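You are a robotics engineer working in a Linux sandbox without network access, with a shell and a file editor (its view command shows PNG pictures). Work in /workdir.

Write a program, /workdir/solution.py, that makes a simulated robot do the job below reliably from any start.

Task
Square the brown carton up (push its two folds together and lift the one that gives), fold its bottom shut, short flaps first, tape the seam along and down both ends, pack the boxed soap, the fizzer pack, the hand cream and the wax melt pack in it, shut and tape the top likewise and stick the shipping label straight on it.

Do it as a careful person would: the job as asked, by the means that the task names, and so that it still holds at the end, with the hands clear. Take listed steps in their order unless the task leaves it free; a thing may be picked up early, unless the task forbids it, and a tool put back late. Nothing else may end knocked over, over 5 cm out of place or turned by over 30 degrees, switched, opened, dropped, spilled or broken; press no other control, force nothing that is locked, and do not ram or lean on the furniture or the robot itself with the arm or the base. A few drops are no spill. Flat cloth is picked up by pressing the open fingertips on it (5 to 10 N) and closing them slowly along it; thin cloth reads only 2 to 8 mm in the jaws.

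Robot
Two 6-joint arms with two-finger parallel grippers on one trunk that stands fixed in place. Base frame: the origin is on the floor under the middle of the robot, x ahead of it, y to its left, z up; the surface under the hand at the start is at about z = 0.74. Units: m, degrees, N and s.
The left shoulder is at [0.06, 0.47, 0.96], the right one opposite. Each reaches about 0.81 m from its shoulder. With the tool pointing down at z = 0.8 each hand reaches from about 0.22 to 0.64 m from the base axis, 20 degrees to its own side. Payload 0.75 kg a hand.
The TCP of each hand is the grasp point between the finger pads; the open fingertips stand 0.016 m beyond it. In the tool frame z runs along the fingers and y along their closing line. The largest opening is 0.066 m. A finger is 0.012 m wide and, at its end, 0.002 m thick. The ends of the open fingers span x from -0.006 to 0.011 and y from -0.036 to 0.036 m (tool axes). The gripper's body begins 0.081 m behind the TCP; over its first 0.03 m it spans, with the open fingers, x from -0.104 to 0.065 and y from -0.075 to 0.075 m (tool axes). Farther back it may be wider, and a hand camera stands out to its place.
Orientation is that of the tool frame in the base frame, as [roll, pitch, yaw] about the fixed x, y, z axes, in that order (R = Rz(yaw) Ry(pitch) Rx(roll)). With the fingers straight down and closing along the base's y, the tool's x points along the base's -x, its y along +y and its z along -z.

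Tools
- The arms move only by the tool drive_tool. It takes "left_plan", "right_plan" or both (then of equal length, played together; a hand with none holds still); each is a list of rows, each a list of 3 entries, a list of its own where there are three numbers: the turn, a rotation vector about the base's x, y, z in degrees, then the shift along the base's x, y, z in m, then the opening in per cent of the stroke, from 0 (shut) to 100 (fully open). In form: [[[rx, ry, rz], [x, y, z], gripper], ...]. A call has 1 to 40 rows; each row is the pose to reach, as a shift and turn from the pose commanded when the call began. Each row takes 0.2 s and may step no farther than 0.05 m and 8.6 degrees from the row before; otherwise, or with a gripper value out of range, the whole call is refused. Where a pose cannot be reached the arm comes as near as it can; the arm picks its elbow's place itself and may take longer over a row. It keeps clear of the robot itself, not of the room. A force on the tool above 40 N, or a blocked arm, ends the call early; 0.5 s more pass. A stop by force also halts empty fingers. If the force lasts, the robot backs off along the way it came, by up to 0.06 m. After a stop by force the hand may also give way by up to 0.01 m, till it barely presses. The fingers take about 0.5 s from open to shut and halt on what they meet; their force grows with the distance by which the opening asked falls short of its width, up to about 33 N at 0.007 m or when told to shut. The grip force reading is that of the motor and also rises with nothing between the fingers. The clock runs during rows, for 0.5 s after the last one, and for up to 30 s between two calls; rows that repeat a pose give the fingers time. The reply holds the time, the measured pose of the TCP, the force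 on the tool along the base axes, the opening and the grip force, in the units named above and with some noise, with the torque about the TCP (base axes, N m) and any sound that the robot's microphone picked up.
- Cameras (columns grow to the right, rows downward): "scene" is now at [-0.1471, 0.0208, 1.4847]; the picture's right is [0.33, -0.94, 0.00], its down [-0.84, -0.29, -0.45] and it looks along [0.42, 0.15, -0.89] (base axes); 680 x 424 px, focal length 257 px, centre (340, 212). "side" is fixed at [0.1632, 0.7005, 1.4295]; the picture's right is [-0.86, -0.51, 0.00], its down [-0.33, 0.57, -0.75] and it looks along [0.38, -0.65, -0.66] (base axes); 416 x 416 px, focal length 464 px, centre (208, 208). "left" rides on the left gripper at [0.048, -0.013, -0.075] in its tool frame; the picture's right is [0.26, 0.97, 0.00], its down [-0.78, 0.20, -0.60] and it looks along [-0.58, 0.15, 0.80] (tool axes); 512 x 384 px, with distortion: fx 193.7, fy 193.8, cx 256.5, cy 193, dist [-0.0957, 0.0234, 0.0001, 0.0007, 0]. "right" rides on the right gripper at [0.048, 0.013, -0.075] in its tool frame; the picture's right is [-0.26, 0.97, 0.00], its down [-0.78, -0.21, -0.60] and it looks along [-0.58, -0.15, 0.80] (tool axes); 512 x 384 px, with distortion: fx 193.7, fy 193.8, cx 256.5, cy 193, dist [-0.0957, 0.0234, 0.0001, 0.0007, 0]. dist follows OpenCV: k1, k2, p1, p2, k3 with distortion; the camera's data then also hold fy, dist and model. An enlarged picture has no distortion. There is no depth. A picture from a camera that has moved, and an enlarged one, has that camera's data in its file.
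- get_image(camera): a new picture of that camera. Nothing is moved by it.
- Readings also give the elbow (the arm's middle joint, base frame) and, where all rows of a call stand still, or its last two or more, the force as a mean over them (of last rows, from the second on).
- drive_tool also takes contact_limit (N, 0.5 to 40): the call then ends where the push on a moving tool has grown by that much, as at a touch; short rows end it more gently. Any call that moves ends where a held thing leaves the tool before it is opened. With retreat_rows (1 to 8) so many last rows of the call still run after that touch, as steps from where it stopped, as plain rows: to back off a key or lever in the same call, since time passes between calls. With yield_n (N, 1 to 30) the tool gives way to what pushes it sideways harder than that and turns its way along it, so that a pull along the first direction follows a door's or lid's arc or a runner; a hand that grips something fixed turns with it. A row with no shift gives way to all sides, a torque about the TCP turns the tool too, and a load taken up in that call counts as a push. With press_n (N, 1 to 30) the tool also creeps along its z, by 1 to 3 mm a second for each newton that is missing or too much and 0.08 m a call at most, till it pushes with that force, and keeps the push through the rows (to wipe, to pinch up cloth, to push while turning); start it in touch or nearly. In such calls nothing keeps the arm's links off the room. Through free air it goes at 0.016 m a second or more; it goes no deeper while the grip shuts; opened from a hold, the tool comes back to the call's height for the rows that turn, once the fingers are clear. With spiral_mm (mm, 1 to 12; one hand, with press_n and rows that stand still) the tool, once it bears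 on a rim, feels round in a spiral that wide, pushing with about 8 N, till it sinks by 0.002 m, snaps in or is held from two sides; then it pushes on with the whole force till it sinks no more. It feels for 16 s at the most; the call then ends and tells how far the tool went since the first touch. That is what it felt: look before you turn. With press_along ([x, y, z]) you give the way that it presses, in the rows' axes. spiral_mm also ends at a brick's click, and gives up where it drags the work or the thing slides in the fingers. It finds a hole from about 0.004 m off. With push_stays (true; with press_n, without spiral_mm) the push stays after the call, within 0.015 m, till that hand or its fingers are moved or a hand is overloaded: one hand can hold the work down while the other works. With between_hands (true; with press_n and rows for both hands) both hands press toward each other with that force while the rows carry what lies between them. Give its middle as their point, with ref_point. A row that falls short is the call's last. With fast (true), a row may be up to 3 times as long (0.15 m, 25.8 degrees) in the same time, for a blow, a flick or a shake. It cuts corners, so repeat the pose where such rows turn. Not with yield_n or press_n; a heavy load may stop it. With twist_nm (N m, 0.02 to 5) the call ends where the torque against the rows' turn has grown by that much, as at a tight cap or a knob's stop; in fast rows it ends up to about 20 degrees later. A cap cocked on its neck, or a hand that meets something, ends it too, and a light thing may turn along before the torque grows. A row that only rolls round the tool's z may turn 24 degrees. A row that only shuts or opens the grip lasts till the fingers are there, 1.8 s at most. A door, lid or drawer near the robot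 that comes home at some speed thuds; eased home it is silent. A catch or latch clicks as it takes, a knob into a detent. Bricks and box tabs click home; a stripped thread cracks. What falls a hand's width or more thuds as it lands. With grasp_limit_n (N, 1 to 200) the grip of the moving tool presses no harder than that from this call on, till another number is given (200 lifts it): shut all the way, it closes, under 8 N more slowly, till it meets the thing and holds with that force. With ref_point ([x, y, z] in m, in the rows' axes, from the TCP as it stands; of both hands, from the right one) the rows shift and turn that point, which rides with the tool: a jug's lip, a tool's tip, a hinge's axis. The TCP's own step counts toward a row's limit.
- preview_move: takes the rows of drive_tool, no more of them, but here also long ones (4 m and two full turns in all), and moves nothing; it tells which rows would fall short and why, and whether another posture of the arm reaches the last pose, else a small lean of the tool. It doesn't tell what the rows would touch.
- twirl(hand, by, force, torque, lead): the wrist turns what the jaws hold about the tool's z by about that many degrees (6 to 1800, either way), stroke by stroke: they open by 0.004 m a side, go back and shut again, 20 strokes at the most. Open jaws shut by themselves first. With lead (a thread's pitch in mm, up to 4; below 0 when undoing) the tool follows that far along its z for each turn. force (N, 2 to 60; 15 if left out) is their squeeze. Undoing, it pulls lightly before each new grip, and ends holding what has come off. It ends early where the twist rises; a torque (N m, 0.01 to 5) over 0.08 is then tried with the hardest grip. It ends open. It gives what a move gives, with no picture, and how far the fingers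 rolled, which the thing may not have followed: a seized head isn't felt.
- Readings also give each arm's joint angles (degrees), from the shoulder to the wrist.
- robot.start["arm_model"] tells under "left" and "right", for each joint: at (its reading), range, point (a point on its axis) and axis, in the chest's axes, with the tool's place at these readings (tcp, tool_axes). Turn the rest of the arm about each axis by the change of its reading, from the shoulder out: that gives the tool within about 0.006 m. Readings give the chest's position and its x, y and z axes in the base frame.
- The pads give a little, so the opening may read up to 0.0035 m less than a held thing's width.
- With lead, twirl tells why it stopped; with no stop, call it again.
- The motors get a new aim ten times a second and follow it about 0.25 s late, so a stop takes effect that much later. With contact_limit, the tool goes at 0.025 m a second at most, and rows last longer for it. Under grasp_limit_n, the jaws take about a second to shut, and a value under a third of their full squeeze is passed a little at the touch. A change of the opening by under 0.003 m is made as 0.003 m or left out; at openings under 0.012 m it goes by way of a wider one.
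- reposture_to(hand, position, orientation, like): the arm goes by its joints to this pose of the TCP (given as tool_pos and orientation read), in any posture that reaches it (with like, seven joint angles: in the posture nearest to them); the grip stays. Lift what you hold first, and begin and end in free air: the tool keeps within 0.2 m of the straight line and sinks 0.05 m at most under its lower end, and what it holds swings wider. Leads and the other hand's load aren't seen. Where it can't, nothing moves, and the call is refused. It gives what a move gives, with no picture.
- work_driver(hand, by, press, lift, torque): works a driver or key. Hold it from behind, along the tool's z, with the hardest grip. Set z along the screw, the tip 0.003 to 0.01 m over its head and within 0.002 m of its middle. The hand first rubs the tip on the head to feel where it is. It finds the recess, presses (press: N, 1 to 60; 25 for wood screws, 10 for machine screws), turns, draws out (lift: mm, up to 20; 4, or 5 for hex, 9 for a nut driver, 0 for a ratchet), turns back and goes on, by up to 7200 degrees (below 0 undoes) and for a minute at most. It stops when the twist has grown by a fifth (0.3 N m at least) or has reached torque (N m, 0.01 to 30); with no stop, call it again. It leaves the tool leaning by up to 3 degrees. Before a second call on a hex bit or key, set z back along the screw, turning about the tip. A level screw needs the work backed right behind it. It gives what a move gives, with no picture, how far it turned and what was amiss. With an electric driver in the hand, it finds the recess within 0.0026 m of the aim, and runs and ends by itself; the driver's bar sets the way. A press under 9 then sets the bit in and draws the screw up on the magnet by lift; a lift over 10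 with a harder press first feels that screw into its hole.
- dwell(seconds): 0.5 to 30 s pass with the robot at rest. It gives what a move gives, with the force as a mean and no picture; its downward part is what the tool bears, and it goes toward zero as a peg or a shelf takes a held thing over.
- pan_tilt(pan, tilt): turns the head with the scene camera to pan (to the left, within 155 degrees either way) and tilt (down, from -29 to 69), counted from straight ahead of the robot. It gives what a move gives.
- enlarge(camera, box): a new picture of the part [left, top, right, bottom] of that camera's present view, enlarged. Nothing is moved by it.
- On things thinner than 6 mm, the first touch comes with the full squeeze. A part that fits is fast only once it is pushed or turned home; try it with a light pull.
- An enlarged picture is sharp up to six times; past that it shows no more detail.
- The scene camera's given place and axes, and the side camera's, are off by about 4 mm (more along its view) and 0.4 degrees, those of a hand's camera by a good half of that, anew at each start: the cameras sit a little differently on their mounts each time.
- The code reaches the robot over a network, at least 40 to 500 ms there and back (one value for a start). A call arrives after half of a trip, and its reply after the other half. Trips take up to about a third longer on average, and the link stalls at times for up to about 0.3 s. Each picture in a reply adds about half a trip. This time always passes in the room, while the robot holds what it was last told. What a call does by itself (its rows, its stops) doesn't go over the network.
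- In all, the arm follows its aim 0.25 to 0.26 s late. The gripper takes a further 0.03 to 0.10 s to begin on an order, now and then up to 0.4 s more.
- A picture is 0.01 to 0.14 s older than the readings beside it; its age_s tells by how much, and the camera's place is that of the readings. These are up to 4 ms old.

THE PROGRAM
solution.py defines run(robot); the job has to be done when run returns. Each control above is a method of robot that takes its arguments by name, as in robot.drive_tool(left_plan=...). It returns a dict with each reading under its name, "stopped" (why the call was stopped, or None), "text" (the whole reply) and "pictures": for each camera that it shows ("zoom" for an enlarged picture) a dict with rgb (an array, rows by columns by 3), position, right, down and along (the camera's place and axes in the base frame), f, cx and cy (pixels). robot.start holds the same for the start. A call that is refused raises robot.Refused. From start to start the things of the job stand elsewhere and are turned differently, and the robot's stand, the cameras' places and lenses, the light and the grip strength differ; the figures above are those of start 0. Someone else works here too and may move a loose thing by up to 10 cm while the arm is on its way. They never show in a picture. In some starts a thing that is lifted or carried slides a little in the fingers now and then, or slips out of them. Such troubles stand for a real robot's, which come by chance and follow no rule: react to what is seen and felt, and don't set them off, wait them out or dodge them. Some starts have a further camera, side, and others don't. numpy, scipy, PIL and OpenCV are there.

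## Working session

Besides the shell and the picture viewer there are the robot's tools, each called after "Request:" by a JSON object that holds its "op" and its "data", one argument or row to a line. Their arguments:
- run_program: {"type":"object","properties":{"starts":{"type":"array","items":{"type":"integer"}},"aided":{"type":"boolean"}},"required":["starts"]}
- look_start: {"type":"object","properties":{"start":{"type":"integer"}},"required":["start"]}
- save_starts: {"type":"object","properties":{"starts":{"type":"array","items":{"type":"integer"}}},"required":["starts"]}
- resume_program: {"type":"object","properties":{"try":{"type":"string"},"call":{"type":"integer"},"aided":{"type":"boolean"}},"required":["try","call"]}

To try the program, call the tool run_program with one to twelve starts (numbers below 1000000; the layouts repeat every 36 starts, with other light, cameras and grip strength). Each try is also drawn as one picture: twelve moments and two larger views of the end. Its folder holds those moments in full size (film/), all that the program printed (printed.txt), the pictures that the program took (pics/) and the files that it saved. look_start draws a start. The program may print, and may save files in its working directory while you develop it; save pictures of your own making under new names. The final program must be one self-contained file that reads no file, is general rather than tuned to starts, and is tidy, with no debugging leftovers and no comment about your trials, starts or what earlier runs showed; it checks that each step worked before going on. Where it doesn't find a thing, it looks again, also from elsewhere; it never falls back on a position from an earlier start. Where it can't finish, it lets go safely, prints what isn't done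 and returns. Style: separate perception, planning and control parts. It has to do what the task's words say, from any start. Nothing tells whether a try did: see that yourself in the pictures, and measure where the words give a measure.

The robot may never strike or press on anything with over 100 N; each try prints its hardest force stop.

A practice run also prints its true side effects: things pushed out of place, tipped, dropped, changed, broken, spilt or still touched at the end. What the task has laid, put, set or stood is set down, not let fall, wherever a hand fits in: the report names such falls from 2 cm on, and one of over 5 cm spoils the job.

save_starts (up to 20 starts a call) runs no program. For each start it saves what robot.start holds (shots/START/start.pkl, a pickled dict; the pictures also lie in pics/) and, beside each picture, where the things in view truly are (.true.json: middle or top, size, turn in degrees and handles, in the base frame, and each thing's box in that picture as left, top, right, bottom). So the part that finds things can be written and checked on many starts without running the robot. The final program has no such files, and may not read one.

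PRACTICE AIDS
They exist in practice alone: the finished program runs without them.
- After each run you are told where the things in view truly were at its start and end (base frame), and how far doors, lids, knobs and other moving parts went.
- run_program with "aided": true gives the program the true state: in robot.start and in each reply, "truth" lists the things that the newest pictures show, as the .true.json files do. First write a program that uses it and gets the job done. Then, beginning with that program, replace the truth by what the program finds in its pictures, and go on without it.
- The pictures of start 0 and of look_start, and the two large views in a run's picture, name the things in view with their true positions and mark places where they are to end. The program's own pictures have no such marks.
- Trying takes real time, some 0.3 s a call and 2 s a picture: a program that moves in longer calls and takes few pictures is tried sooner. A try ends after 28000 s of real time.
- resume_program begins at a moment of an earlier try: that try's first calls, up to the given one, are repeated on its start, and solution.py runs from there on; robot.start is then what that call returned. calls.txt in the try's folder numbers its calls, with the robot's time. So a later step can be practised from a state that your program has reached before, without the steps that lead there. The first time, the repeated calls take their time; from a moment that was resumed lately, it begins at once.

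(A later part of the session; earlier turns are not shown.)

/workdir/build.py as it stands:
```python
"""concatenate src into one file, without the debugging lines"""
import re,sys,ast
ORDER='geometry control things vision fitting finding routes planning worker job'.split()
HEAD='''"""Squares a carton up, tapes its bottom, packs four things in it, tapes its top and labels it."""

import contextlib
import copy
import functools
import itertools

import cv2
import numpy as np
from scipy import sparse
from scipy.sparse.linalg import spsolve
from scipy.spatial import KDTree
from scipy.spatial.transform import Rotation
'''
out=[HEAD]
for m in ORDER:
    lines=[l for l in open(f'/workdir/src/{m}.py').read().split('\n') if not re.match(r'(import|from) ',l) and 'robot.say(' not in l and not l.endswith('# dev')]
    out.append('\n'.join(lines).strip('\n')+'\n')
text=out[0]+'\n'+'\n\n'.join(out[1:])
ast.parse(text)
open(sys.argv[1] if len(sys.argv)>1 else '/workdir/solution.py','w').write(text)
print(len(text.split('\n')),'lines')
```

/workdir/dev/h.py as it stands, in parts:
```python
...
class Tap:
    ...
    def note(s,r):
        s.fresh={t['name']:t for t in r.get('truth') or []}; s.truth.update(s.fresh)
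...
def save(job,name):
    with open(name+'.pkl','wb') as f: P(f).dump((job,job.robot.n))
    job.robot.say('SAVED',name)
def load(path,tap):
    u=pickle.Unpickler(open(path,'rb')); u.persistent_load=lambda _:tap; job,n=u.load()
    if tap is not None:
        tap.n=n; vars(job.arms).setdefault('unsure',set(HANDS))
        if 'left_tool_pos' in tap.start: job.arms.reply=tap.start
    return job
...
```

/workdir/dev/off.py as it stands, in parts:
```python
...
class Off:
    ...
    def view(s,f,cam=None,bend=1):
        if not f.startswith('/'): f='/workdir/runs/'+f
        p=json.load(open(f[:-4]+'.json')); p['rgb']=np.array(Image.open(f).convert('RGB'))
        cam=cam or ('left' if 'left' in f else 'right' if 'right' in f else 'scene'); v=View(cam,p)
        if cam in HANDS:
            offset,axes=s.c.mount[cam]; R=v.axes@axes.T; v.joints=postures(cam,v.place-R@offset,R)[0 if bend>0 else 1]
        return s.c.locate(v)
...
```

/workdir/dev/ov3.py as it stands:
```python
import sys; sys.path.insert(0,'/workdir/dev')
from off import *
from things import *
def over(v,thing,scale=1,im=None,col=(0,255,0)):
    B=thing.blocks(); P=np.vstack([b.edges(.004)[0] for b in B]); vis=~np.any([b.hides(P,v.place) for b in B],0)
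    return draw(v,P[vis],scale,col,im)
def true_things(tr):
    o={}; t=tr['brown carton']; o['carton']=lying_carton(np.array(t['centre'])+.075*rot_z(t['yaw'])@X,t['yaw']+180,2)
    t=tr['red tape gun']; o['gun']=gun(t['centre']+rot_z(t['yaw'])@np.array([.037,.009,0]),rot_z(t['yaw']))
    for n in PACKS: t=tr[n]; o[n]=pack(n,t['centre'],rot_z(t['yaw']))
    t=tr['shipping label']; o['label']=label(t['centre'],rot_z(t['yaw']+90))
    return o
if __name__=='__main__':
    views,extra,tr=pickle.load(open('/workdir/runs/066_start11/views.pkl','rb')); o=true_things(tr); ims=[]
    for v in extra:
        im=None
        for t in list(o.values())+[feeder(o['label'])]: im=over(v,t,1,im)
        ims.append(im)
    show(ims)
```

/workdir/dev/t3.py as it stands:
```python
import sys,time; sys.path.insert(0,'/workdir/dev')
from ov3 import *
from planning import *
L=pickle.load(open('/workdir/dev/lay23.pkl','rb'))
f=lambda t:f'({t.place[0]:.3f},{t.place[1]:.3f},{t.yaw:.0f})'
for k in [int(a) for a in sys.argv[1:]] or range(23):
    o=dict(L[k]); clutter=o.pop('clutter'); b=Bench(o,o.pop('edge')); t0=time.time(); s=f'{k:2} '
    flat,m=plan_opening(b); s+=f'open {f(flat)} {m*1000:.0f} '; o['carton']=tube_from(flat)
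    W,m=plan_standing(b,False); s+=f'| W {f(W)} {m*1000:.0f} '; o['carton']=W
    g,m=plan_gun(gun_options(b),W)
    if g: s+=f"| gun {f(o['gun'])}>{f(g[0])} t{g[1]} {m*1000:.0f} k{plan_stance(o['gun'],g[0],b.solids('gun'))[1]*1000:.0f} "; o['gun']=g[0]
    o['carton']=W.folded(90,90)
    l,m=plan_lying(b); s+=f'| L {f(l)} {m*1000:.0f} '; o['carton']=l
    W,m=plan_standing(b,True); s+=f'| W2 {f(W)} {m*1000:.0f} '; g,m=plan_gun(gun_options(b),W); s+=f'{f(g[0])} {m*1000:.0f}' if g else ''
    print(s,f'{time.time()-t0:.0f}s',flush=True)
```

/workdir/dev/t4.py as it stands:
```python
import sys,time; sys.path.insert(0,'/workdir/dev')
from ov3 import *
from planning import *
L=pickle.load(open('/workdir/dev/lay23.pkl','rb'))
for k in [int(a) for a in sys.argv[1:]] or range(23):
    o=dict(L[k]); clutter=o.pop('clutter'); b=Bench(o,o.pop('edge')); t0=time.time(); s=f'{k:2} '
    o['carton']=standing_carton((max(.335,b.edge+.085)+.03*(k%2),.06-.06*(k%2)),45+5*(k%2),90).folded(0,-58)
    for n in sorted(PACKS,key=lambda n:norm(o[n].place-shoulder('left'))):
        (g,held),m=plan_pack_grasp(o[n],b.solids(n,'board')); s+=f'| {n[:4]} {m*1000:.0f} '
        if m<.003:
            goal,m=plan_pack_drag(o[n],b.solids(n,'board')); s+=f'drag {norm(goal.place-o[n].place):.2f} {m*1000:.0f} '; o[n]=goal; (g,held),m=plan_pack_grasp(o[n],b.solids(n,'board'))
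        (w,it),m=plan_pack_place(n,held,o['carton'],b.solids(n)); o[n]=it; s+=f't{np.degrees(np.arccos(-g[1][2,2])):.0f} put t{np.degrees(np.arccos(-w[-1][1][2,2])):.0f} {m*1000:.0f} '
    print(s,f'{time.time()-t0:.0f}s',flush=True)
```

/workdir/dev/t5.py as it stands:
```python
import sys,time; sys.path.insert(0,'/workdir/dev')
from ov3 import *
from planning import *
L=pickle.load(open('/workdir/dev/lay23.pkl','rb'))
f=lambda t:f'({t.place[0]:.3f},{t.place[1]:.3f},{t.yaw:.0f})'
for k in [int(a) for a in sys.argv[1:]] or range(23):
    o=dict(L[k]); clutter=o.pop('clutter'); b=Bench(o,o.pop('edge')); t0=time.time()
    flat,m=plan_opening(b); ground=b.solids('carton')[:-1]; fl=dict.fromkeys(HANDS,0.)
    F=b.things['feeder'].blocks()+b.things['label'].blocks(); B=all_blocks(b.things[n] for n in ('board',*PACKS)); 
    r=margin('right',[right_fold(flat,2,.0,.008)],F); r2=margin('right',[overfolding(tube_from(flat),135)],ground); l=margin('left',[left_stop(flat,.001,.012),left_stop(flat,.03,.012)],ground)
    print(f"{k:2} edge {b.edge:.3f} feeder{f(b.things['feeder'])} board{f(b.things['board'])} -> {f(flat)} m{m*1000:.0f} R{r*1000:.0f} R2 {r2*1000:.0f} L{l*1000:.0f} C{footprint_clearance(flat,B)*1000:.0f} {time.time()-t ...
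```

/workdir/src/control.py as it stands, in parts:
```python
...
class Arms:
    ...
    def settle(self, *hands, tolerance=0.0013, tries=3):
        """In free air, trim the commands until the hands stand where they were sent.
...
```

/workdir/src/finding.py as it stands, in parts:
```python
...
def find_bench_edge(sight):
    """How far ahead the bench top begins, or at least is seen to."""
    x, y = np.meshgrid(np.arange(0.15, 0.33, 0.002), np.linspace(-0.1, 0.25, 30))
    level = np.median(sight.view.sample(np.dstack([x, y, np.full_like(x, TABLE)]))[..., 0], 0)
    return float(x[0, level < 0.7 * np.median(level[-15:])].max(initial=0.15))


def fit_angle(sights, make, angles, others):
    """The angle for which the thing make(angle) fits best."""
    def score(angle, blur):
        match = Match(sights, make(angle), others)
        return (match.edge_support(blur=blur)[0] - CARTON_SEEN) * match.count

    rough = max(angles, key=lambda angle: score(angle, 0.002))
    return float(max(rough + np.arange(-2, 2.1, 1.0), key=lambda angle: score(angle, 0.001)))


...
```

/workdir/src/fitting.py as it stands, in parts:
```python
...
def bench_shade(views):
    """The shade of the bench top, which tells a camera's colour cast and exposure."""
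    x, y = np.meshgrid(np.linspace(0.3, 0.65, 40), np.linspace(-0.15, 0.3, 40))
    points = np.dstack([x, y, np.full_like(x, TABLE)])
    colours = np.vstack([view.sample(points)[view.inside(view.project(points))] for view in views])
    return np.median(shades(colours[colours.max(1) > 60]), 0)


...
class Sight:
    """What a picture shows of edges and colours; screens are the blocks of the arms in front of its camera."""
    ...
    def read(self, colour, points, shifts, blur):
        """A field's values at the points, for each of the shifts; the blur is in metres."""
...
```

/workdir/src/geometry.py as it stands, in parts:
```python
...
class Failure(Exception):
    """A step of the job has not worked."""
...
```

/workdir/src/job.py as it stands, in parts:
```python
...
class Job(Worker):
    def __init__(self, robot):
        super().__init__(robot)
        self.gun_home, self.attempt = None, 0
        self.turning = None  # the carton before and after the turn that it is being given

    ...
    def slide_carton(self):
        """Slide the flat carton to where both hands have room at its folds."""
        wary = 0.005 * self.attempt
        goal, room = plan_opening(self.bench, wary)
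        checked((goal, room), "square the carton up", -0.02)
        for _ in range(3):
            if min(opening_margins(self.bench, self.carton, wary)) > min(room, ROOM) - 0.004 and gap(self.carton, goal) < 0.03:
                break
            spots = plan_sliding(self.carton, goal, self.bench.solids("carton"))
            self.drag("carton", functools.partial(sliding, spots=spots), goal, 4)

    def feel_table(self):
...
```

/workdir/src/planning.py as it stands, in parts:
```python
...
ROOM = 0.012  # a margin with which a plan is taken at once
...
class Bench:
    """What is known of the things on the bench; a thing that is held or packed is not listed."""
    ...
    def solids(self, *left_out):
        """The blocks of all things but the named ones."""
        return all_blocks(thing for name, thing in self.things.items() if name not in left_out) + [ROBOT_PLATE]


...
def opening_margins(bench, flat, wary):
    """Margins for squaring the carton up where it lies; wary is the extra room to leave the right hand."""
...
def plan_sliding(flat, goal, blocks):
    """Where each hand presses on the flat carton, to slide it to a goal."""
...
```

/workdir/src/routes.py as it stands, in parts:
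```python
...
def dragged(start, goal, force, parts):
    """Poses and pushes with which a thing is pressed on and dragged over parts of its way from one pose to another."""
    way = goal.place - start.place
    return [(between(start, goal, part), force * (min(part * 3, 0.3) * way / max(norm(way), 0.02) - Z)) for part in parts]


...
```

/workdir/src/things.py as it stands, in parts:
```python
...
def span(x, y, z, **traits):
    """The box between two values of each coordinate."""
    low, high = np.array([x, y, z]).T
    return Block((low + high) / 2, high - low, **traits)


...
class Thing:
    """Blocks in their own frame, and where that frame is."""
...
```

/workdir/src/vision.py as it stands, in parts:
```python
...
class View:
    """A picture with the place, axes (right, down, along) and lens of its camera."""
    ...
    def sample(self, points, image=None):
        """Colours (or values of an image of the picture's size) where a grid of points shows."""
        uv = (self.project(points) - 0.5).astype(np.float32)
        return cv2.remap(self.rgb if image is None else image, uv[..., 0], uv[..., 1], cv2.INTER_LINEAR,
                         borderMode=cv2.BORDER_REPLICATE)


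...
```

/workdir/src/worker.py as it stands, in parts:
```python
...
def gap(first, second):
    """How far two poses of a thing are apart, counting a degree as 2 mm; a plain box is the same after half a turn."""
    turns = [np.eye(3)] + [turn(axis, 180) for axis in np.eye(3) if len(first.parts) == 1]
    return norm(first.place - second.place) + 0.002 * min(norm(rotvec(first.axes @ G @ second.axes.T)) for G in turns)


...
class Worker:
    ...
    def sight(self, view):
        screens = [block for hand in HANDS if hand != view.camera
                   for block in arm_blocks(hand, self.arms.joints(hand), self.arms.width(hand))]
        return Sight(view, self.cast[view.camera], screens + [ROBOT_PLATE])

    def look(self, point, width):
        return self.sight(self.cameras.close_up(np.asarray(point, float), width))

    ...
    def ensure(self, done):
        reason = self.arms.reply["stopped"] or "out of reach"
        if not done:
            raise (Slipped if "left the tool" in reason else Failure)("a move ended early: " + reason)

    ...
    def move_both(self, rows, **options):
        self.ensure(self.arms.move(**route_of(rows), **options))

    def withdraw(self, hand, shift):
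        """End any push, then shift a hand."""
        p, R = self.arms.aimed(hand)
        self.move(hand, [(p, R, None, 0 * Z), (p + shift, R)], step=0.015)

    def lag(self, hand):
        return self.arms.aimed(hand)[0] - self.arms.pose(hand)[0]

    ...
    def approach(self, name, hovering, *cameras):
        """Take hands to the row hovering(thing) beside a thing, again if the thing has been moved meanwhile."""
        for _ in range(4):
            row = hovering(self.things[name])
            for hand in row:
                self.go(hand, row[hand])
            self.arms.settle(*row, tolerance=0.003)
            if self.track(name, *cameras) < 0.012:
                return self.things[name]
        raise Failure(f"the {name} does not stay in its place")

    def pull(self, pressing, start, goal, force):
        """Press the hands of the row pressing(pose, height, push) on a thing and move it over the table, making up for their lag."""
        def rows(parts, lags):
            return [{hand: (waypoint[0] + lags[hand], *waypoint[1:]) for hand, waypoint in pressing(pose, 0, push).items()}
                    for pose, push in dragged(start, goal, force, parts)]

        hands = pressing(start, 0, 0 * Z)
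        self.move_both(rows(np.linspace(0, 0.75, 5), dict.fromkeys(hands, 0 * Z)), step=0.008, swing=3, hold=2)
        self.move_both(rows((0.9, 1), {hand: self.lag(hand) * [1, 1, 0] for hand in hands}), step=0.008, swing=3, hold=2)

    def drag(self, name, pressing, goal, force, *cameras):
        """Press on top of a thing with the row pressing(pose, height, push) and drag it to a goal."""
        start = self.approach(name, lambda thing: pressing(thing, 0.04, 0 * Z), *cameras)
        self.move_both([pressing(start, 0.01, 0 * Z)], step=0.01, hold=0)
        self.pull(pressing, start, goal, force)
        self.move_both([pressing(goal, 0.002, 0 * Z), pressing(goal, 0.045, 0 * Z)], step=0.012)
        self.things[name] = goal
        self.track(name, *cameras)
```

```bash
cd /workdir && ls shots | tr '\n' ' '; ls shots/8 shots/8/pics; ls runs/091_start8/pics | head -12; cat m.py | head -30; sed -n 1,75p src/vision.py
```

```text
0 1 10 11 12 13 14 15 16 17 18 19 2 20 21 22 3 4 5 6 7 8 9 shots/8:
pics
start.pkl

shots/8/pics:
000_left.json
000_left.png
000_left.true.json
000_right.json
000_right.png
000_right.true.json
000_scene.json
000_scene.png
000_scene.true.json
000_side.json
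000_side.png
000_side.true.json
000_left.json
000_left.png
000_right.json
000_right.png
000_scene.json
000_scene.png
000_side.json
000_side.png
006_scene.json
006_scene.png
007_zoom.json
007_zoom.png
#!/usr/bin/env python3
"""montage: m.py out cols scale files..."""
import sys
from PIL import Image, ImageDraw
out,cols,sc=sys.argv[1],int(sys.argv[2]),float(sys.argv[3])
fs=sys.argv[4:]
ims=[Image.open(f).convert('RGB') for f in fs]
ims=[m.resize((int(m.width*sc),int(m.height*sc)),Image.LANCZOS) for m in ims]
w=max(m.width for m in ims);h=max(m.height for m in ims)
rows=(len(ims)+cols-1)//cols
W=Image.new('RGB',(w*cols,h*rows))
for i,m in enumerate(ims):
    d=ImageDraw.Draw(m); t=fs[i].split('/')[-1][:-4]
    d.rectangle((0,0,6*len(t)+4,11),fill=(0,0,0)); d.text((2,0),t,fill=(255,255,0))
    W.paste(m,(w*(i%cols),h*(i//cols)))
W.save(out)
from control import *
import cv2
from scipy import sparse
from scipy.sparse.linalg import spsolve
from scipy.spatial import KDTree

# ======================================================================
# Perception: cameras and their calibration
# ======================================================================


class View:
    """A picture with the place, axes (right, down, along) and lens of its camera."""

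    def __init__(self, camera, picture):
        self.camera = camera
        self.rgb = np.asarray(picture["rgb"])
        self.place = np.array(picture["position"], float)
        self.axes = Rotation.from_matrix(np.column_stack([picture[k] for k in ("right", "down", "along")])).as_matrix()
        self.told = self.place, self.axes
        self.joints = None
        self.focal = np.array([picture["f"], picture.get("fy", picture["f"])])
        self.middle = np.array([picture["cx"], picture["cy"]])
        self.dist = np.array(picture.get("dist", np.zeros(5)), float)
        self.size = np.array(self.rgb.shape[1::-1])

    def pixels_of(self, x, y, depth):
        """Column and row of points that are given in the camera's axes."""
        depth = np.maximum(depth, 1e-3)
        x, y = x / depth, y / depth
        if self.dist.any():
            k1, k2, p1, p2, k3 = self.dist.tolist()
            r = np.minimum(x * x + y * y, 9)
            s = 1 + r * (k1 + r * (k2 + r * k3))
            x, y = x * s + 2 * p1 * x * y + p2 * (r + 2 * x * x), y * s + p1 * (r + 2 * y * y) + 2 * p2 * x * y
        return float(self.middle[0]) + float(self.focal[0]) * x, float(self.middle[1]) + float(self.focal[1]) * y

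    def project(self, points):
        return np.stack(self.pixels_of(*np.moveaxis((np.asarray(points, float) - self.place) @ self.axes, -1, 0)), -1)

    def own_rays(self, pixels):
        """Unit rays through pixels, in the camera's axes."""
        flat = ((np.asarray(pixels, float) - self.middle) / self.focal).reshape(-1, 1, 2)
        if self.dist.any():
            flat = cv2.undistortPointsIter(flat, np.eye(3), self.dist, None, None, (cv2.TERM_CRITERIA_COUNT, 20, 0))
        rays = np.column_stack([flat[:, 0], np.ones(len(flat))])
        return (rays / np.linalg.norm(rays, axis=1, keepdims=True)).reshape(np.shape(pixels)[:-1] + (3,))

    def on_plane(self, pixels, point, normal=Z):
        rays = self.own_rays(pixels) @ self.axes.T
        return self.place + rays * ((point - self.place) @ normal / (rays @ normal))[..., None]

    def inside(self, pixels, margin=1):
        return ((pixels > margin) & (pixels < self.size - margin)).all(-1)

    def sample(self, points, image=None):
        """Colours (or values of an image of the picture's size) where a grid of points shows."""
        uv = (self.project(points) - 0.5).astype(np.float32)
        return cv2.remap(self.rgb if image is None else image, uv[..., 0], uv[..., 1], cv2.INTER_LINEAR,
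                         borderMode=cv2.BORDER_REPLICATE)


class Cameras:
    """Takes pictures and puts their cameras where they truly are."""

    def __init__(self, robot, arms):
        self.robot, self.arms = robot, arms
        self.error = {camera: np.zeros(6) for camera in HANDS + ("scene",)}  # shift (m) and turn (degrees)
        self.mount, self.whole = {}, None
        for h in HANDS:
            p, R = arms.read_pose(h)
            view = View(h, robot.start["pictures"][h])
            self.mount[h] = R.T @ (view.place - p), R.T @ view.axes

    def locate(self, view):
```

```bash
cd /workdir && dev/p <<'E'
import glob,json
from PIL import Image
ims=[]
for r in ['091_start8','091_start19','091_start7','066_start22','087_start5','074_start4','087_start0','066_start1']:
    f=sorted(glob.glob(f'/workdir/runs/{r}/pics/0*_scene.png'))[1]
    j=json.load(open(f[:-4]+'.json')); j['rgb']=np.array(Image.open(f).convert('RGB'))
    v=View('scene',j)
    x,y=np.meshgrid(np.arange(.7,.25,-.002),np.arange(.68,.25,-.002),indexing='ij')
    im=v.sample(np.dstack([x,y,np.full_like(x,.74)])).copy()
    cv2.rectangle(im,(0,0),(int((.68-.38)/.002),int((.7-.4)/.002)),(255,0,0),1)
    ims.append(im)
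Image.fromarray(np.vstack([np.hstack(ims[:4]),np.hstack(ims[4:])])).save('/tmp/a.png')
E
```

```text
Traceback (most recent call last):
  File "<stdin>", line 6, in <module>
IndexError: list index out of range
```

View /tmp/a.png

```text
The path /tmp/a.png does not exist. Please provide a valid path.
```

```bash
cd /workdir && dev/p <<'E'
import glob,json
from PIL import Image
ims=[]
for r in ['091_start8','091_start19','091_start7','066_start22','087_start5','074_start4','087_start0','066_start1','090_start6','066_start18']:
    fs=sorted(glob.glob(f'/workdir/runs/{r}/pics/00[1-9]_scene.png'))
    if not fs: print('no',r); continue
    f=fs[0]
    j=json.load(open(f[:-4]+'.json')); j['rgb']=np.array(Image.open(f).convert('RGB'))
    v=View('scene',j)
    x,y=np.meshgrid(np.arange(.7,.25,-.002),np.arange(.68,.25,-.002),indexing='ij')
    im=v.sample(np.dstack([x,y,np.full_like(x,.74)])).copy()
    cv2.rectangle(im,(0,0),(int((.68-.38)/.002),int((.7-.4)/.002)),(255,0,0),1)
    ims.append(im)
ims+=[ims[0]*0]*8
Image.fromarray(np.vstack([np.hstack(ims[:4]),np.hstack(ims[4:8])])).save('/tmp/a.png')
E
```

```text
no 074_start4
```

View /tmp/a.png

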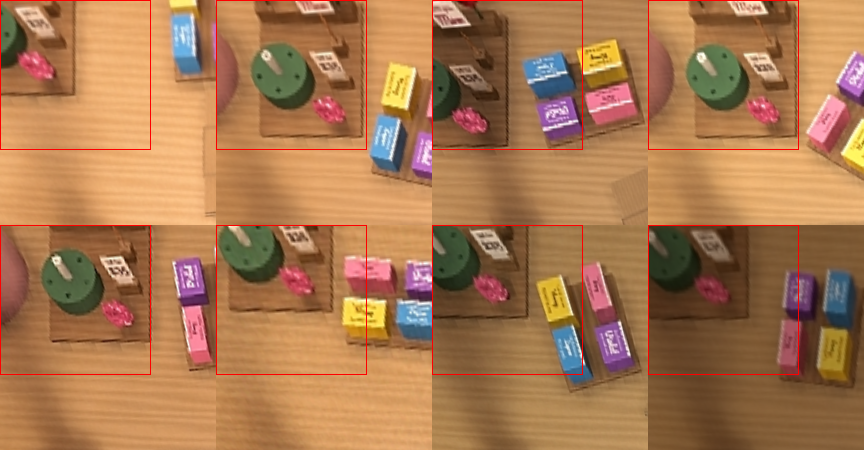

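```bash
cd /workdir && dev/p <<'E'
betw('worker','    def pull(self','    def drag(self','''    def pull(self, pressing, start, goal, force):
        """Press the hands of the row pressing(pose, height, push) on a thing and move it over the table.

        The hands are aimed at the height where they feel the thing, and as far ahead as they lag.
        """
        shifts = dict.fromkeys(pressing(start, 0, 0 * Z), 0 * Z)
        for parts in ((0,), (0,), np.linspace(0.15, 0.6, 4), (0.75, 0.9), (1,)):
            self.move_both([{hand: (waypoint[0] + shifts[hand], *waypoint[1:]) for hand, waypoint in pressing(pose, 0, push).items()}
                            for pose, push in dragged(start, goal, force, parts)], step=0.008, swing=3, hold=2)
            shifts = {hand: np.r_[self.lag(hand)[:2] * (parts[0] > 0), shift[2] - self.lag(hand)[2]] for hand, shift in shifts.items()}

''')
sub('worker','''    def withdraw(self''','''    def settle(self, *hands, **options):
        self.arms.settle(*hands, **options)
        self.ensure(not self.arms.reply["stopped"])

    def withdraw(self''')
import re
for m in ('worker','job'):
    p=f'/workdir/src/{m}.py'; s=open(p).read()
    s=s.replace('self.arms.settle(','self.settle(').replace('        self.settle(*hands, **options)\n','        self.arms.settle(*hands, **options)\n'); open(p,'w').write(s)
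sub('job','''        for _ in range(3):
            if min(opening_margins(self.bench, self.carton, wary)) > min(room, ROOM) - 0.004 and gap(self.carton, goal) < 0.03:
                break
            spots = plan_sliding(self.carton, goal, self.bench.solids("carton"))
            self.drag("carton", functools.partial(sliding, spots=spots), goal, 4)
''','''        for allowance in (0.004, 0.004, 0.006, 0.008, 0.01):
            if min(opening_margins(self.bench, self.carton, wary)) > min(room, ROOM) - allowance and gap(self.carton, goal) < 0.03:
                return
            spots = plan_sliding(self.carton, goal, self.bench.solids("carton"))
            self.drag("carton", functools.partial(sliding, spots=spots), goal, 4)
        raise Failure("the flat carton does not slide to where there is room")
''')
sub('finding','''def fit_angle(''','''def find_bare_depth(sight, y_from, y_to):
    """How far ahead the bench top is seen to be bare, in a strip beside the packs."""
    x, y = np.meshgrid(np.arange(0.36, 0.53, 0.004), np.linspace(y_from, y_to, 10))
    tint, light = sight.view.sample(np.dstack([x, y, np.full_like(x, TABLE)]), np.dstack([sight.tint, sight.light])).T
    odd = (tint > 0.2) | (light < np.median(light[:8], 0) - 0.25)
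    return float(x[0, odd.sum(1) > 1].min(initial=0.53))


def fit_angle(''')
E
grep -n "settle" src/worker.py; dev/p <<'E'
import glob,json
from PIL import Image
from finding import *
for r in ['091_start8','091_start19','091_start7','066_start22','087_start5','087_start0','066_start1','090_start6','066_start18','066_start11','066_start9','087_start3']:
    fs=sorted(glob.glob(f'/workdir/runs/{r}/pics/00[1-9]_scene.png'))
    if not fs: print('no',r); continue
    f=fs[0]
    j=json.load(open(f[:-4]+'.json')); j['rgb']=np.array(Image.open(f).convert('RGB'))
    v=View('scene',j); s=Sight(v,bench_shade([v]))
    print(r,[round(find_bare_depth(s,y,y+.04),3) for y in np.arange(.38,.6,.04)])
E
```

```text
205:    def settle(self, *hands, **options):
206:        self.arms.settle(*hands, **options)
271:            self.settle(*row, tolerance=0.003)
091_start8 [0.53, 0.53, 0.53, 0.512, 0.508, 0.508]
091_start19 [0.424, 0.424, 0.424, 0.424, 0.428, 0.432]
091_start7 [0.412, 0.408, 0.448, 0.408, 0.404, 0.404]
066_start22 [0.424, 0.424, 0.424, 0.424, 0.424, 0.504]
087_start5 [0.468, 0.464, 0.464, 0.464, 0.468, 0.53]
087_start0 [0.456, 0.496, 0.524, 0.528, 0.528, 0.528]
066_start1 [0.38, 0.42, 0.512, 0.512, 0.512, 0.512]
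090_start6 [0.388, 0.53, 0.516, 0.512, 0.516, 0.512]
066_start18 [0.53, 0.468, 0.468, 0.468, 0.468, 0.468]
066_start11 [0.53, 0.528, 0.528, 0.528, 0.528, 0.53]
066_start9 [0.53, 0.53, 0.53, 0.53, 0.53, 0.53]
087_start3 [0.468, 0.468, 0.468, 0.468, 0.472, 0.472]
```

```bash
cd /workdir && dev/p <<'E'
sub('planning','''    def __init__(self, things, edge):
''','''    def __init__(self, things, edge, bare_depth):
''')
sub('planning','''        things["unknown"] = Thing([span((0.4, 1), (side, 1), (TABLE, 0.84)), span((0.66, 1), (side + 0.04, 1), (TABLE, 0.97)),
                                   span((0.8, 1), (-0.3, 0.2), (TABLE, 1.05))], np.zeros(3), np.eye(3))
''','''        strips = [(side, side + 0.04), (side + 0.04, side + 0.1), (side + 0.1, side + 0.2)]
        blocks = [span((max(0.4, bare_depth(*ys) - 0.01), 1), (ys[0], 1), (TABLE, 0.84)) for ys in strips]
        blocks += [span((0.66, 1), (side + 0.04, 1), (TABLE, 0.97)), span((0.8, 1), (-0.3, 0.2), (TABLE, 1.05))]
        things["unknown"] = Thing(blocks, np.zeros(3), np.eye(3))
''')
sub('job','''        self.bench = Bench(self.things, find_bench_edge(self.look((0.28, 0.07, TABLE), 0.6)))
''','''        front, side = self.look((0.28, 0.07, TABLE), 0.6), self.look((0.45, 0.5, TABLE), 0.5)
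        self.bench = Bench(self.things, find_bench_edge(front), functools.partial(find_bare_depth, side))
''')
sub('job','''            except (Failure, self.robot.Refused) as trouble:
''','''            except Exception as trouble:
''')
sub('job','''                    with contextlib.suppress(Failure, self.robot.Refused):
''','''                    with contextlib.suppress(Exception):
''')
note('- run 091 start 8: left tip pinned the flat carton (20N) -> pull feels its height; unknown block now from find_bare_depth; carry_out catches all exceptions')
E
sed -i "s/Bench(o,o.pop('edge'))/Bench(o,o.pop('edge'),lambda *y:DEP.get(k,.42))/; s/^f=lambda/DEP={8:.51,0:.49,1:.5,6:.51,11:.52,9:.53,3:.468,18:.468,5:.464}\nf=lambda/" dev/t5.py; grep -n "Bench(" dev/*.py; python dev/t5.py 8 0 1 5 22 19; cat dev/s; cat dev/l
```

```text
dev/t3.py:7:    o=dict(L[k]); clutter=o.pop('clutter'); b=Bench(o,o.pop('edge')); t0=time.time(); s=f'{k:2} '
dev/t4.py:6:    o=dict(L[k]); clutter=o.pop('clutter'); b=Bench(o,o.pop('edge')); t0=time.time(); s=f'{k:2} '
dev/t5.py:8:    o=dict(L[k]); clutter=o.pop('clutter'); b=Bench(o,o.pop('edge'),lambda *y:DEP.get(k,.42)); t0=time.time()
 8 edge 0.272 feeder(0.383,-0.175,0) board(0.647,0.263,3) -> (0.342,0.133,90) m12 R12 R2 44 L38 C76 1s
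 0 edge 0.240 feeder(0.320,-0.256,-10) board(0.523,0.300,86) -> (0.330,0.050,97) m6 R10 R2 45 L30 C6 7s
 1 edge 0.232 feeder(0.323,-0.207,-4) board(0.486,0.358,17) -> (0.330,0.088,90) m-2 R-2 R2 47 L27 C-8 4s
 5 edge 0.232 feeder(0.333,-0.325,0) board(0.520,0.250,9) -> (0.330,-0.017,83) m7 R11 R2 47 L25 C8 7s
22 edge 0.228 feeder(0.328,-0.334,0) board(0.448,0.249,-31) -> (0.330,-0.032,97) m5 R5 R2 59 L17 C6 6s
19 edge 0.224 feeder(0.360,-0.326,8) board(0.428,0.272,-12) -> (0.330,-0.025,97) m7 R7 R2 61 L8 C23 5s
#!/bin/bash
# s RUN : troubles and low margins of all starts of a run
for d in /workdir/runs/$1*; do echo "## $(basename $d) $(grep -c . $d/calls.txt) calls"; grep -E -A${A:-0} "TROUBLE|FAILED|stopped|Failure|Slipped|Spoilt|rror|Refused|plan .* -[0-9]|track [a-z ]+ ([2-9][0-9]|[0-9]{3}) |hold [a-z ]+ ([2-9][0-9]|[0-9]{3})|thud" $d/dev.log | grep -v -E "TROUBLE|raise" | sed -E 's/ +/ /g' | cut -c1-${W:-130}; done
#!/bin/bash
# l RUN [from [to]] : compact dev.log
d=$(ls -d /workdir/runs/$1* | head -1)
awk -v a=${2:-0} -v b=${3:-9999} '{n=substr($1,2)+0} /^\[/ && n>=a && n<=b' $d/dev.log | grep -v -E '  fit|heard: (rip, )*rip.\]$|SAVED|transit' | sed -E 's/np.float64//g; s/ +/ /g; s/array//g' | cut -c1-${W:-150}
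```

```bash
cd /workdir && sed -i "s/Bench(o,o.pop('edge'))/Bench(o,o.pop('edge'),lambda *y:.42)/" dev/t3.py dev/t4.py && python build.py /tmp/built.py && python -m pyflakes /tmp/built.py 2>&1 | head; cat solution.py
```

```text
2592 lines
python3.13: No module named pyflakes
import sys; sys.path.insert(0,'/workdir/dev')
from h import *
def run(robot): drive(robot,*(None, 0, 99))
```

Request:
{"op": "run_program", "data": {
  "starts": [8,9,6],
  "aided": true
}}

```text
start 8: the program ran to its end; ended at 1539 s after 508 calls; force stops 0; side effects: none; picture: runs/092_start8/film.png
truly, at the start (base frame, m): brown carton middle [0.403, 0.165, 0.742], turned -90.0 degrees; boxed soap middle [0.698, 0.306, 0.763], turned -177.0 degrees; brown carton inside top [0.358, 0.165, 0.818], turned -90.0 degrees; fizzer pack middle [0.594, 0.3, 0.767], turned -177.0 degrees; hand cream middle [0.7, 0.224, 0.764], turned -177.0 degrees; wax melt pack middle [0.595, 0.22, 0.761], turned -177.0 degrees; shipping label middle [0.383, -0.175, 0.815], turned -90.0 degrees; brown carton back bottom flap middle [0.314, 0.015, 0.751], turned to 0.0 degrees (shut 90.0, open 0.0); brown carton back wall middle [0.403, 0.015, 0.751], turned to 178.0 degrees (shut 90.0, open 0.0); label feeder middle [0.409, -0.175, 0.777], turned -90.0 degrees; brown carton left bottom flap middle [0.318, 0.2, 0.748], turned to 0.0 degrees (shut 90.0, open 0.0); brown carton front bottom flap middle [0.314, 0.165, 0.742], turned to 0.0 degrees (shut 90.0, open 0.0); brown carton back top flap middle [0.492, 0.015, 0.751], turned to 0.0 degrees (shut 90.0, open 0.0); brown carton left wall middle [0.403, 0.2, 0.748], turned to 2.0 degrees (shut 90.0, open 0.0); brown carton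 left top flap middle [0.488, 0.2, 0.748], turned to 0.0 degrees (shut 90.0, open 0.0); brown carton front top flap middle [0.492, 0.165, 0.742], turned to 0.0 degrees (shut 90.0, open 0.0)
truly, at the end (base frame, m): brown carton middle [0.423, -0.008, 0.792], turned -133.0 degrees; boxed soap middle [0.361, -0.01, 0.762], turned 48.0 degrees; brown carton inside top [0.367, 0.044, 0.748], turned -133.0 degrees; fizzer pack middle [0.326, 0.073, 0.765], turned 42.0 degrees; hand cream middle [0.429, 0.056, 0.763], turned -133.0 degrees; wax melt pack middle [0.392, 0.115, 0.76], turned -132.0 degrees; shipping label middle [0.394, 0.005, 0.845], turned -40.0 degrees; pink rosette middle [0.538, 0.574, 0.786], turned -90.0 degrees; hat box price card middle [0.612, 0.57, 0.783], turned -90.0 degrees; greeting card pick middle [0.678, 0.572, 0.805], turned -90.0 degrees; green foam riser middle [0.618, 0.677, 0.777], turned -90.0 degrees
truly, parts that move: brown carton back bottom flap turns from 90 (shut) to 0 (open) degrees: 0 at the start, -7.6 to 90.3 on the way, 90 at the end; brown carton back wall turns from 90 (shut) to 0 (open) degrees: 178 at the start, 45 to 178 on the way, 88.4 at the end; brown carton left bottom flap turns from 90 (shut) to 0 (open) degrees: 0 at the start, 0 to 148.7 on the way, 89.7 at the end; brown carton front bottom flap turns from 90 (shut) to 0 (open) degrees: 0 at the start, 0 to 90.3 on the way, 90 at the end; brown carton back top flap turns from 90 (shut) to 0 (open) degrees: 0 at the start, -109.6 to 90.3 on the way, 90.3 at the end; brown carton left wall turns from 90 (shut) to 0 (open) degrees: 2 at the start, 2 to 135 on the way, 91.6 at the end; brown carton left top flap turns from 90 (shut) to 0 (open) degrees: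 0 at the start, 0 to 141.3 on the way, 90 at the end; brown carton front top flap turns from 90 (shut) to 0 (open) degrees: 0 at the start, -110.4 to 90.3 on the way, 90.3 at the end
done 508

start 9: the program ran to its end; ended at 1926 s after 611 calls; force stops 0; side effects: none; picture: runs/092_start9/film.png
truly, at the start (base frame, m): brown carton middle [0.416, 0.23, 0.742], turned -79.0 degrees; boxed soap middle [0.674, 0.38, 0.763], turned -98.0 degrees; brown carton inside top [0.372, 0.222, 0.818], turned -79.0 degrees; fizzer pack middle [0.66, 0.277, 0.767], turned -98.0 degrees; hand cream middle [0.755, 0.367, 0.764], turned -98.0 degrees; wax melt pack middle [0.739, 0.263, 0.761], turned -98.0 degrees; shipping label middle [0.42, -0.164, 0.815], turned -83.0 degrees; brown carton back bottom flap middle [0.356, 0.067, 0.751], turned to 0.0 degrees (shut 90.0, open 0.0); brown carton back wall middle [0.444, 0.083, 0.751], turned to 178.0 degrees (shut 90.0, open 0.0); brown carton front bottom flap middle [0.328, 0.214, 0.742], turned to 0.0 degrees (shut 90.0, open 0.0); brown carton left bottom flap middle [0.326, 0.249, 0.748], turned to 0.0 degrees (shut 90.0, open 0.0); label feeder middle [0.446, -0.161, 0.777], turned -83.0 degrees; brown carton back top flap middle [0.531, 0.1, 0.751], turned to 0.0 degrees (shut 90.0, open 0.0); brown carton left wall middle [0.409, 0.265, 0.748], turned to 2.0 degrees (shut 90.0, open 0.0); brown carton left top flap middle [0.492, 0.281, 0.748], turned to 0.0 degrees (shut 90.0, open 0.0); brown carton front top flap middle [0.503, 0.247, 0.742], turned to 0.0 degrees (shut 90.0, open 0.0)
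truly, at the end (base frame, m): brown carton middle [0.434, -0.011, 0.792], turned -130.0 degrees; boxed soap middle [0.373, -0.017, 0.762], turned 52.0 degrees; brown carton inside top [0.375, 0.037, 0.748], turned -130.0 degrees; fizzer pack middle [0.344, 0.055, 0.765], turned -127.0 degrees; hand cream middle [0.441, 0.046, 0.763], turned -131.0 degrees; wax melt pack middle [0.405, 0.104, 0.76], turned 56.0 degrees; shipping label middle [0.405, 0.002, 0.845], turned -47.0 degrees; pink rosette middle [0.588, 0.574, 0.786], turned -90.0 degrees; hat box price card middle [0.662, 0.57, 0.783], turned -90.0 degrees
truly, parts that move: brown carton back bottom flap turns from 90 (shut) to 0 (open) degrees: 0 at the start, -7.8 to 90.3 on the way, 90 at the end; brown carton back wall turns from 90 (shut) to 0 (open) degrees: 178 at the start, 45 to 178 on the way, 88.5 at the end; brown carton front bottom flap turns from 90 (shut) to 0 (open) degrees: 0 at the start, 0 to 90.3 on the way, 90 at the end; brown carton left bottom flap turns from 90 (shut) to 0 (open) degrees: 0 at the start, 0 to 147 on the way, 89.7 at the end; brown carton back top flap turns from 90 (shut) to 0 (open) degrees: 0 at the start, -107.2 to 90.3 on the way, 90.2 at the end; brown carton left wall turns from 90 (shut) to 0 (open) degrees: 2 at the start, 2 to 135 on the way, 91.5 at the end; brown carton left top flap turns from 90 (shut) to 0 (open) degrees: 0 at the start, -0.9 to 141.5 on the way, 90 at the end; brown carton front top flap turns from 90 (shut) to 0 (open) degrees: 0 at the start, -109.9 to 90.3 on the way, 90.3 at the end
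Trying to tape the bottom: the tape gun's knob is not between the fingers.
Trying to tape the top: a move ended early: stopped in row 21 (left hand): the held thing left the tool; the commanded pose is now the measured one.
Trying to stick the label on: the label is not straight.
FAILED 12 stick the label on call 611

start 6: the program ran to its end; ended at 1725 s after 527 calls; force stops 0; side effects: wax melt pack was let fall 3 cm into its place; picture: runs/092_start6/film.png
truly, at the start (base frame, m): brown carton middle [0.403, 0.115, 0.742], turned -90.0 degrees; boxed soap middle [0.429, 0.302, 0.763], turned -7.0 degrees; brown carton inside top [0.358, 0.115, 0.818], turned -90.0 degrees; fizzer pack middle [0.532, 0.29, 0.767], turned -7.0 degrees; hand cream middle [0.44, 0.384, 0.764], turned -7.0 degrees; wax melt pack middle [0.544, 0.369, 0.761], turned -7.0 degrees; shipping label middle [0.383, -0.225, 0.815], turned -90.0 degrees; brown carton back bottom flap middle [0.314, -0.035, 0.751], turned to 0.0 degrees (shut 90.0, open 0.0); brown carton back wall middle [0.403, -0.035, 0.751], turned to 178.0 degrees (shut 90.0, open 0.0); brown carton front bottom flap middle [0.314, 0.115, 0.742], turned to 0.0 degrees (shut 90.0, open 0.0); brown carton left bottom flap middle [0.318, 0.15, 0.748], turned to 0.0 degrees (shut 90.0, open 0.0); brown carton left wall middle [0.403, 0.15, 0.748], turned to 2.0 degrees (shut 90.0, open 0.0); brown carton back top flap middle [0.492, -0.035, 0.751], turned to 0.0 degrees (shut 90.0, open 0.0); label feeder middle [0.409, -0.225, 0.777], turned -90.0 degrees; pink rosette middle [0.538, 0.524, 0.786], turned -90.0 degrees; brown carton front top flap middle [0.492, 0.115, 0.742], turned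 to 0.0 degrees (shut 90.0, open 0.0)
truly, at the end (base frame, m): brown carton middle [0.439, -0.004, 0.792], turned -143.0 degrees; boxed soap middle [0.381, 0.001, 0.762], turned 38.0 degrees; brown carton inside top [0.393, 0.058, 0.748], turned -143.0 degrees; fizzer pack middle [0.358, 0.081, 0.778], turned -149.0 degrees; hand cream middle [0.46, 0.059, 0.763], turned 39.0 degrees; wax melt pack middle [0.429, 0.118, 0.76], turned 42.0 degrees; shipping label middle [0.383, -0.225, 0.815], turned -90.0 degrees; pink rosette middle [0.538, 0.524, 0.786], turned -90.0 degrees; hat box price card middle [0.612, 0.52, 0.783], turned -90.0 degrees; green foam riser middle [0.618, 0.627, 0.777], turned -90.0 degrees; greeting card pick middle [0.678, 0.522, 0.805], turned -90.0 degrees
truly, parts that move: brown carton back bottom flap turns from 90 (shut) to 0 (open) degrees: 0 at the start, -7.6 to 90.3 on the way, 90 at the end; brown carton back wall turns from 90 (shut) to 0 (open) degrees: 178 at the start, 45 to 178 on the way, 88.3 at the end; brown carton front bottom flap turns from 90 (shut) to 0 (open) degrees: 0 at the start, 0 to 90.3 on the way, 90 at the end; brown carton left bottom flap turns from 90 (shut) to 0 (open) degrees: 0 at the start, 0 to 149.3 on the way, 89.7 at the end; brown carton left wall turns from 90 (shut) to 0 (open) degrees: 2 at the start, 2 to 135 on the way, 91.7 at the end; brown carton back top flap turns from 90 (shut) to 0 (open) degrees: 0 at the start, -110.7 to 90.3 on the way, 45.3 at the end; brown carton front top flap turns from 90 (shut) to 0 (open) degrees: 0 at the start, -109.9 to 90.3 on the way, 45.6 at the end; brown carton left top flap turns from 90 (shut) to 0 (open) degrees: 0 at the start, -0.5 to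 141.4 on the way, 88.2 at the end
Trying to tape the top: a move ended early: out of reach.
Trying to tape the top: the gun does not stay in its place.
Trying to tape the top: the gun does not stay in its place.
Trying to tape the top: the gun does not stay in its place.
FAILED 10 tape the top call 527
```

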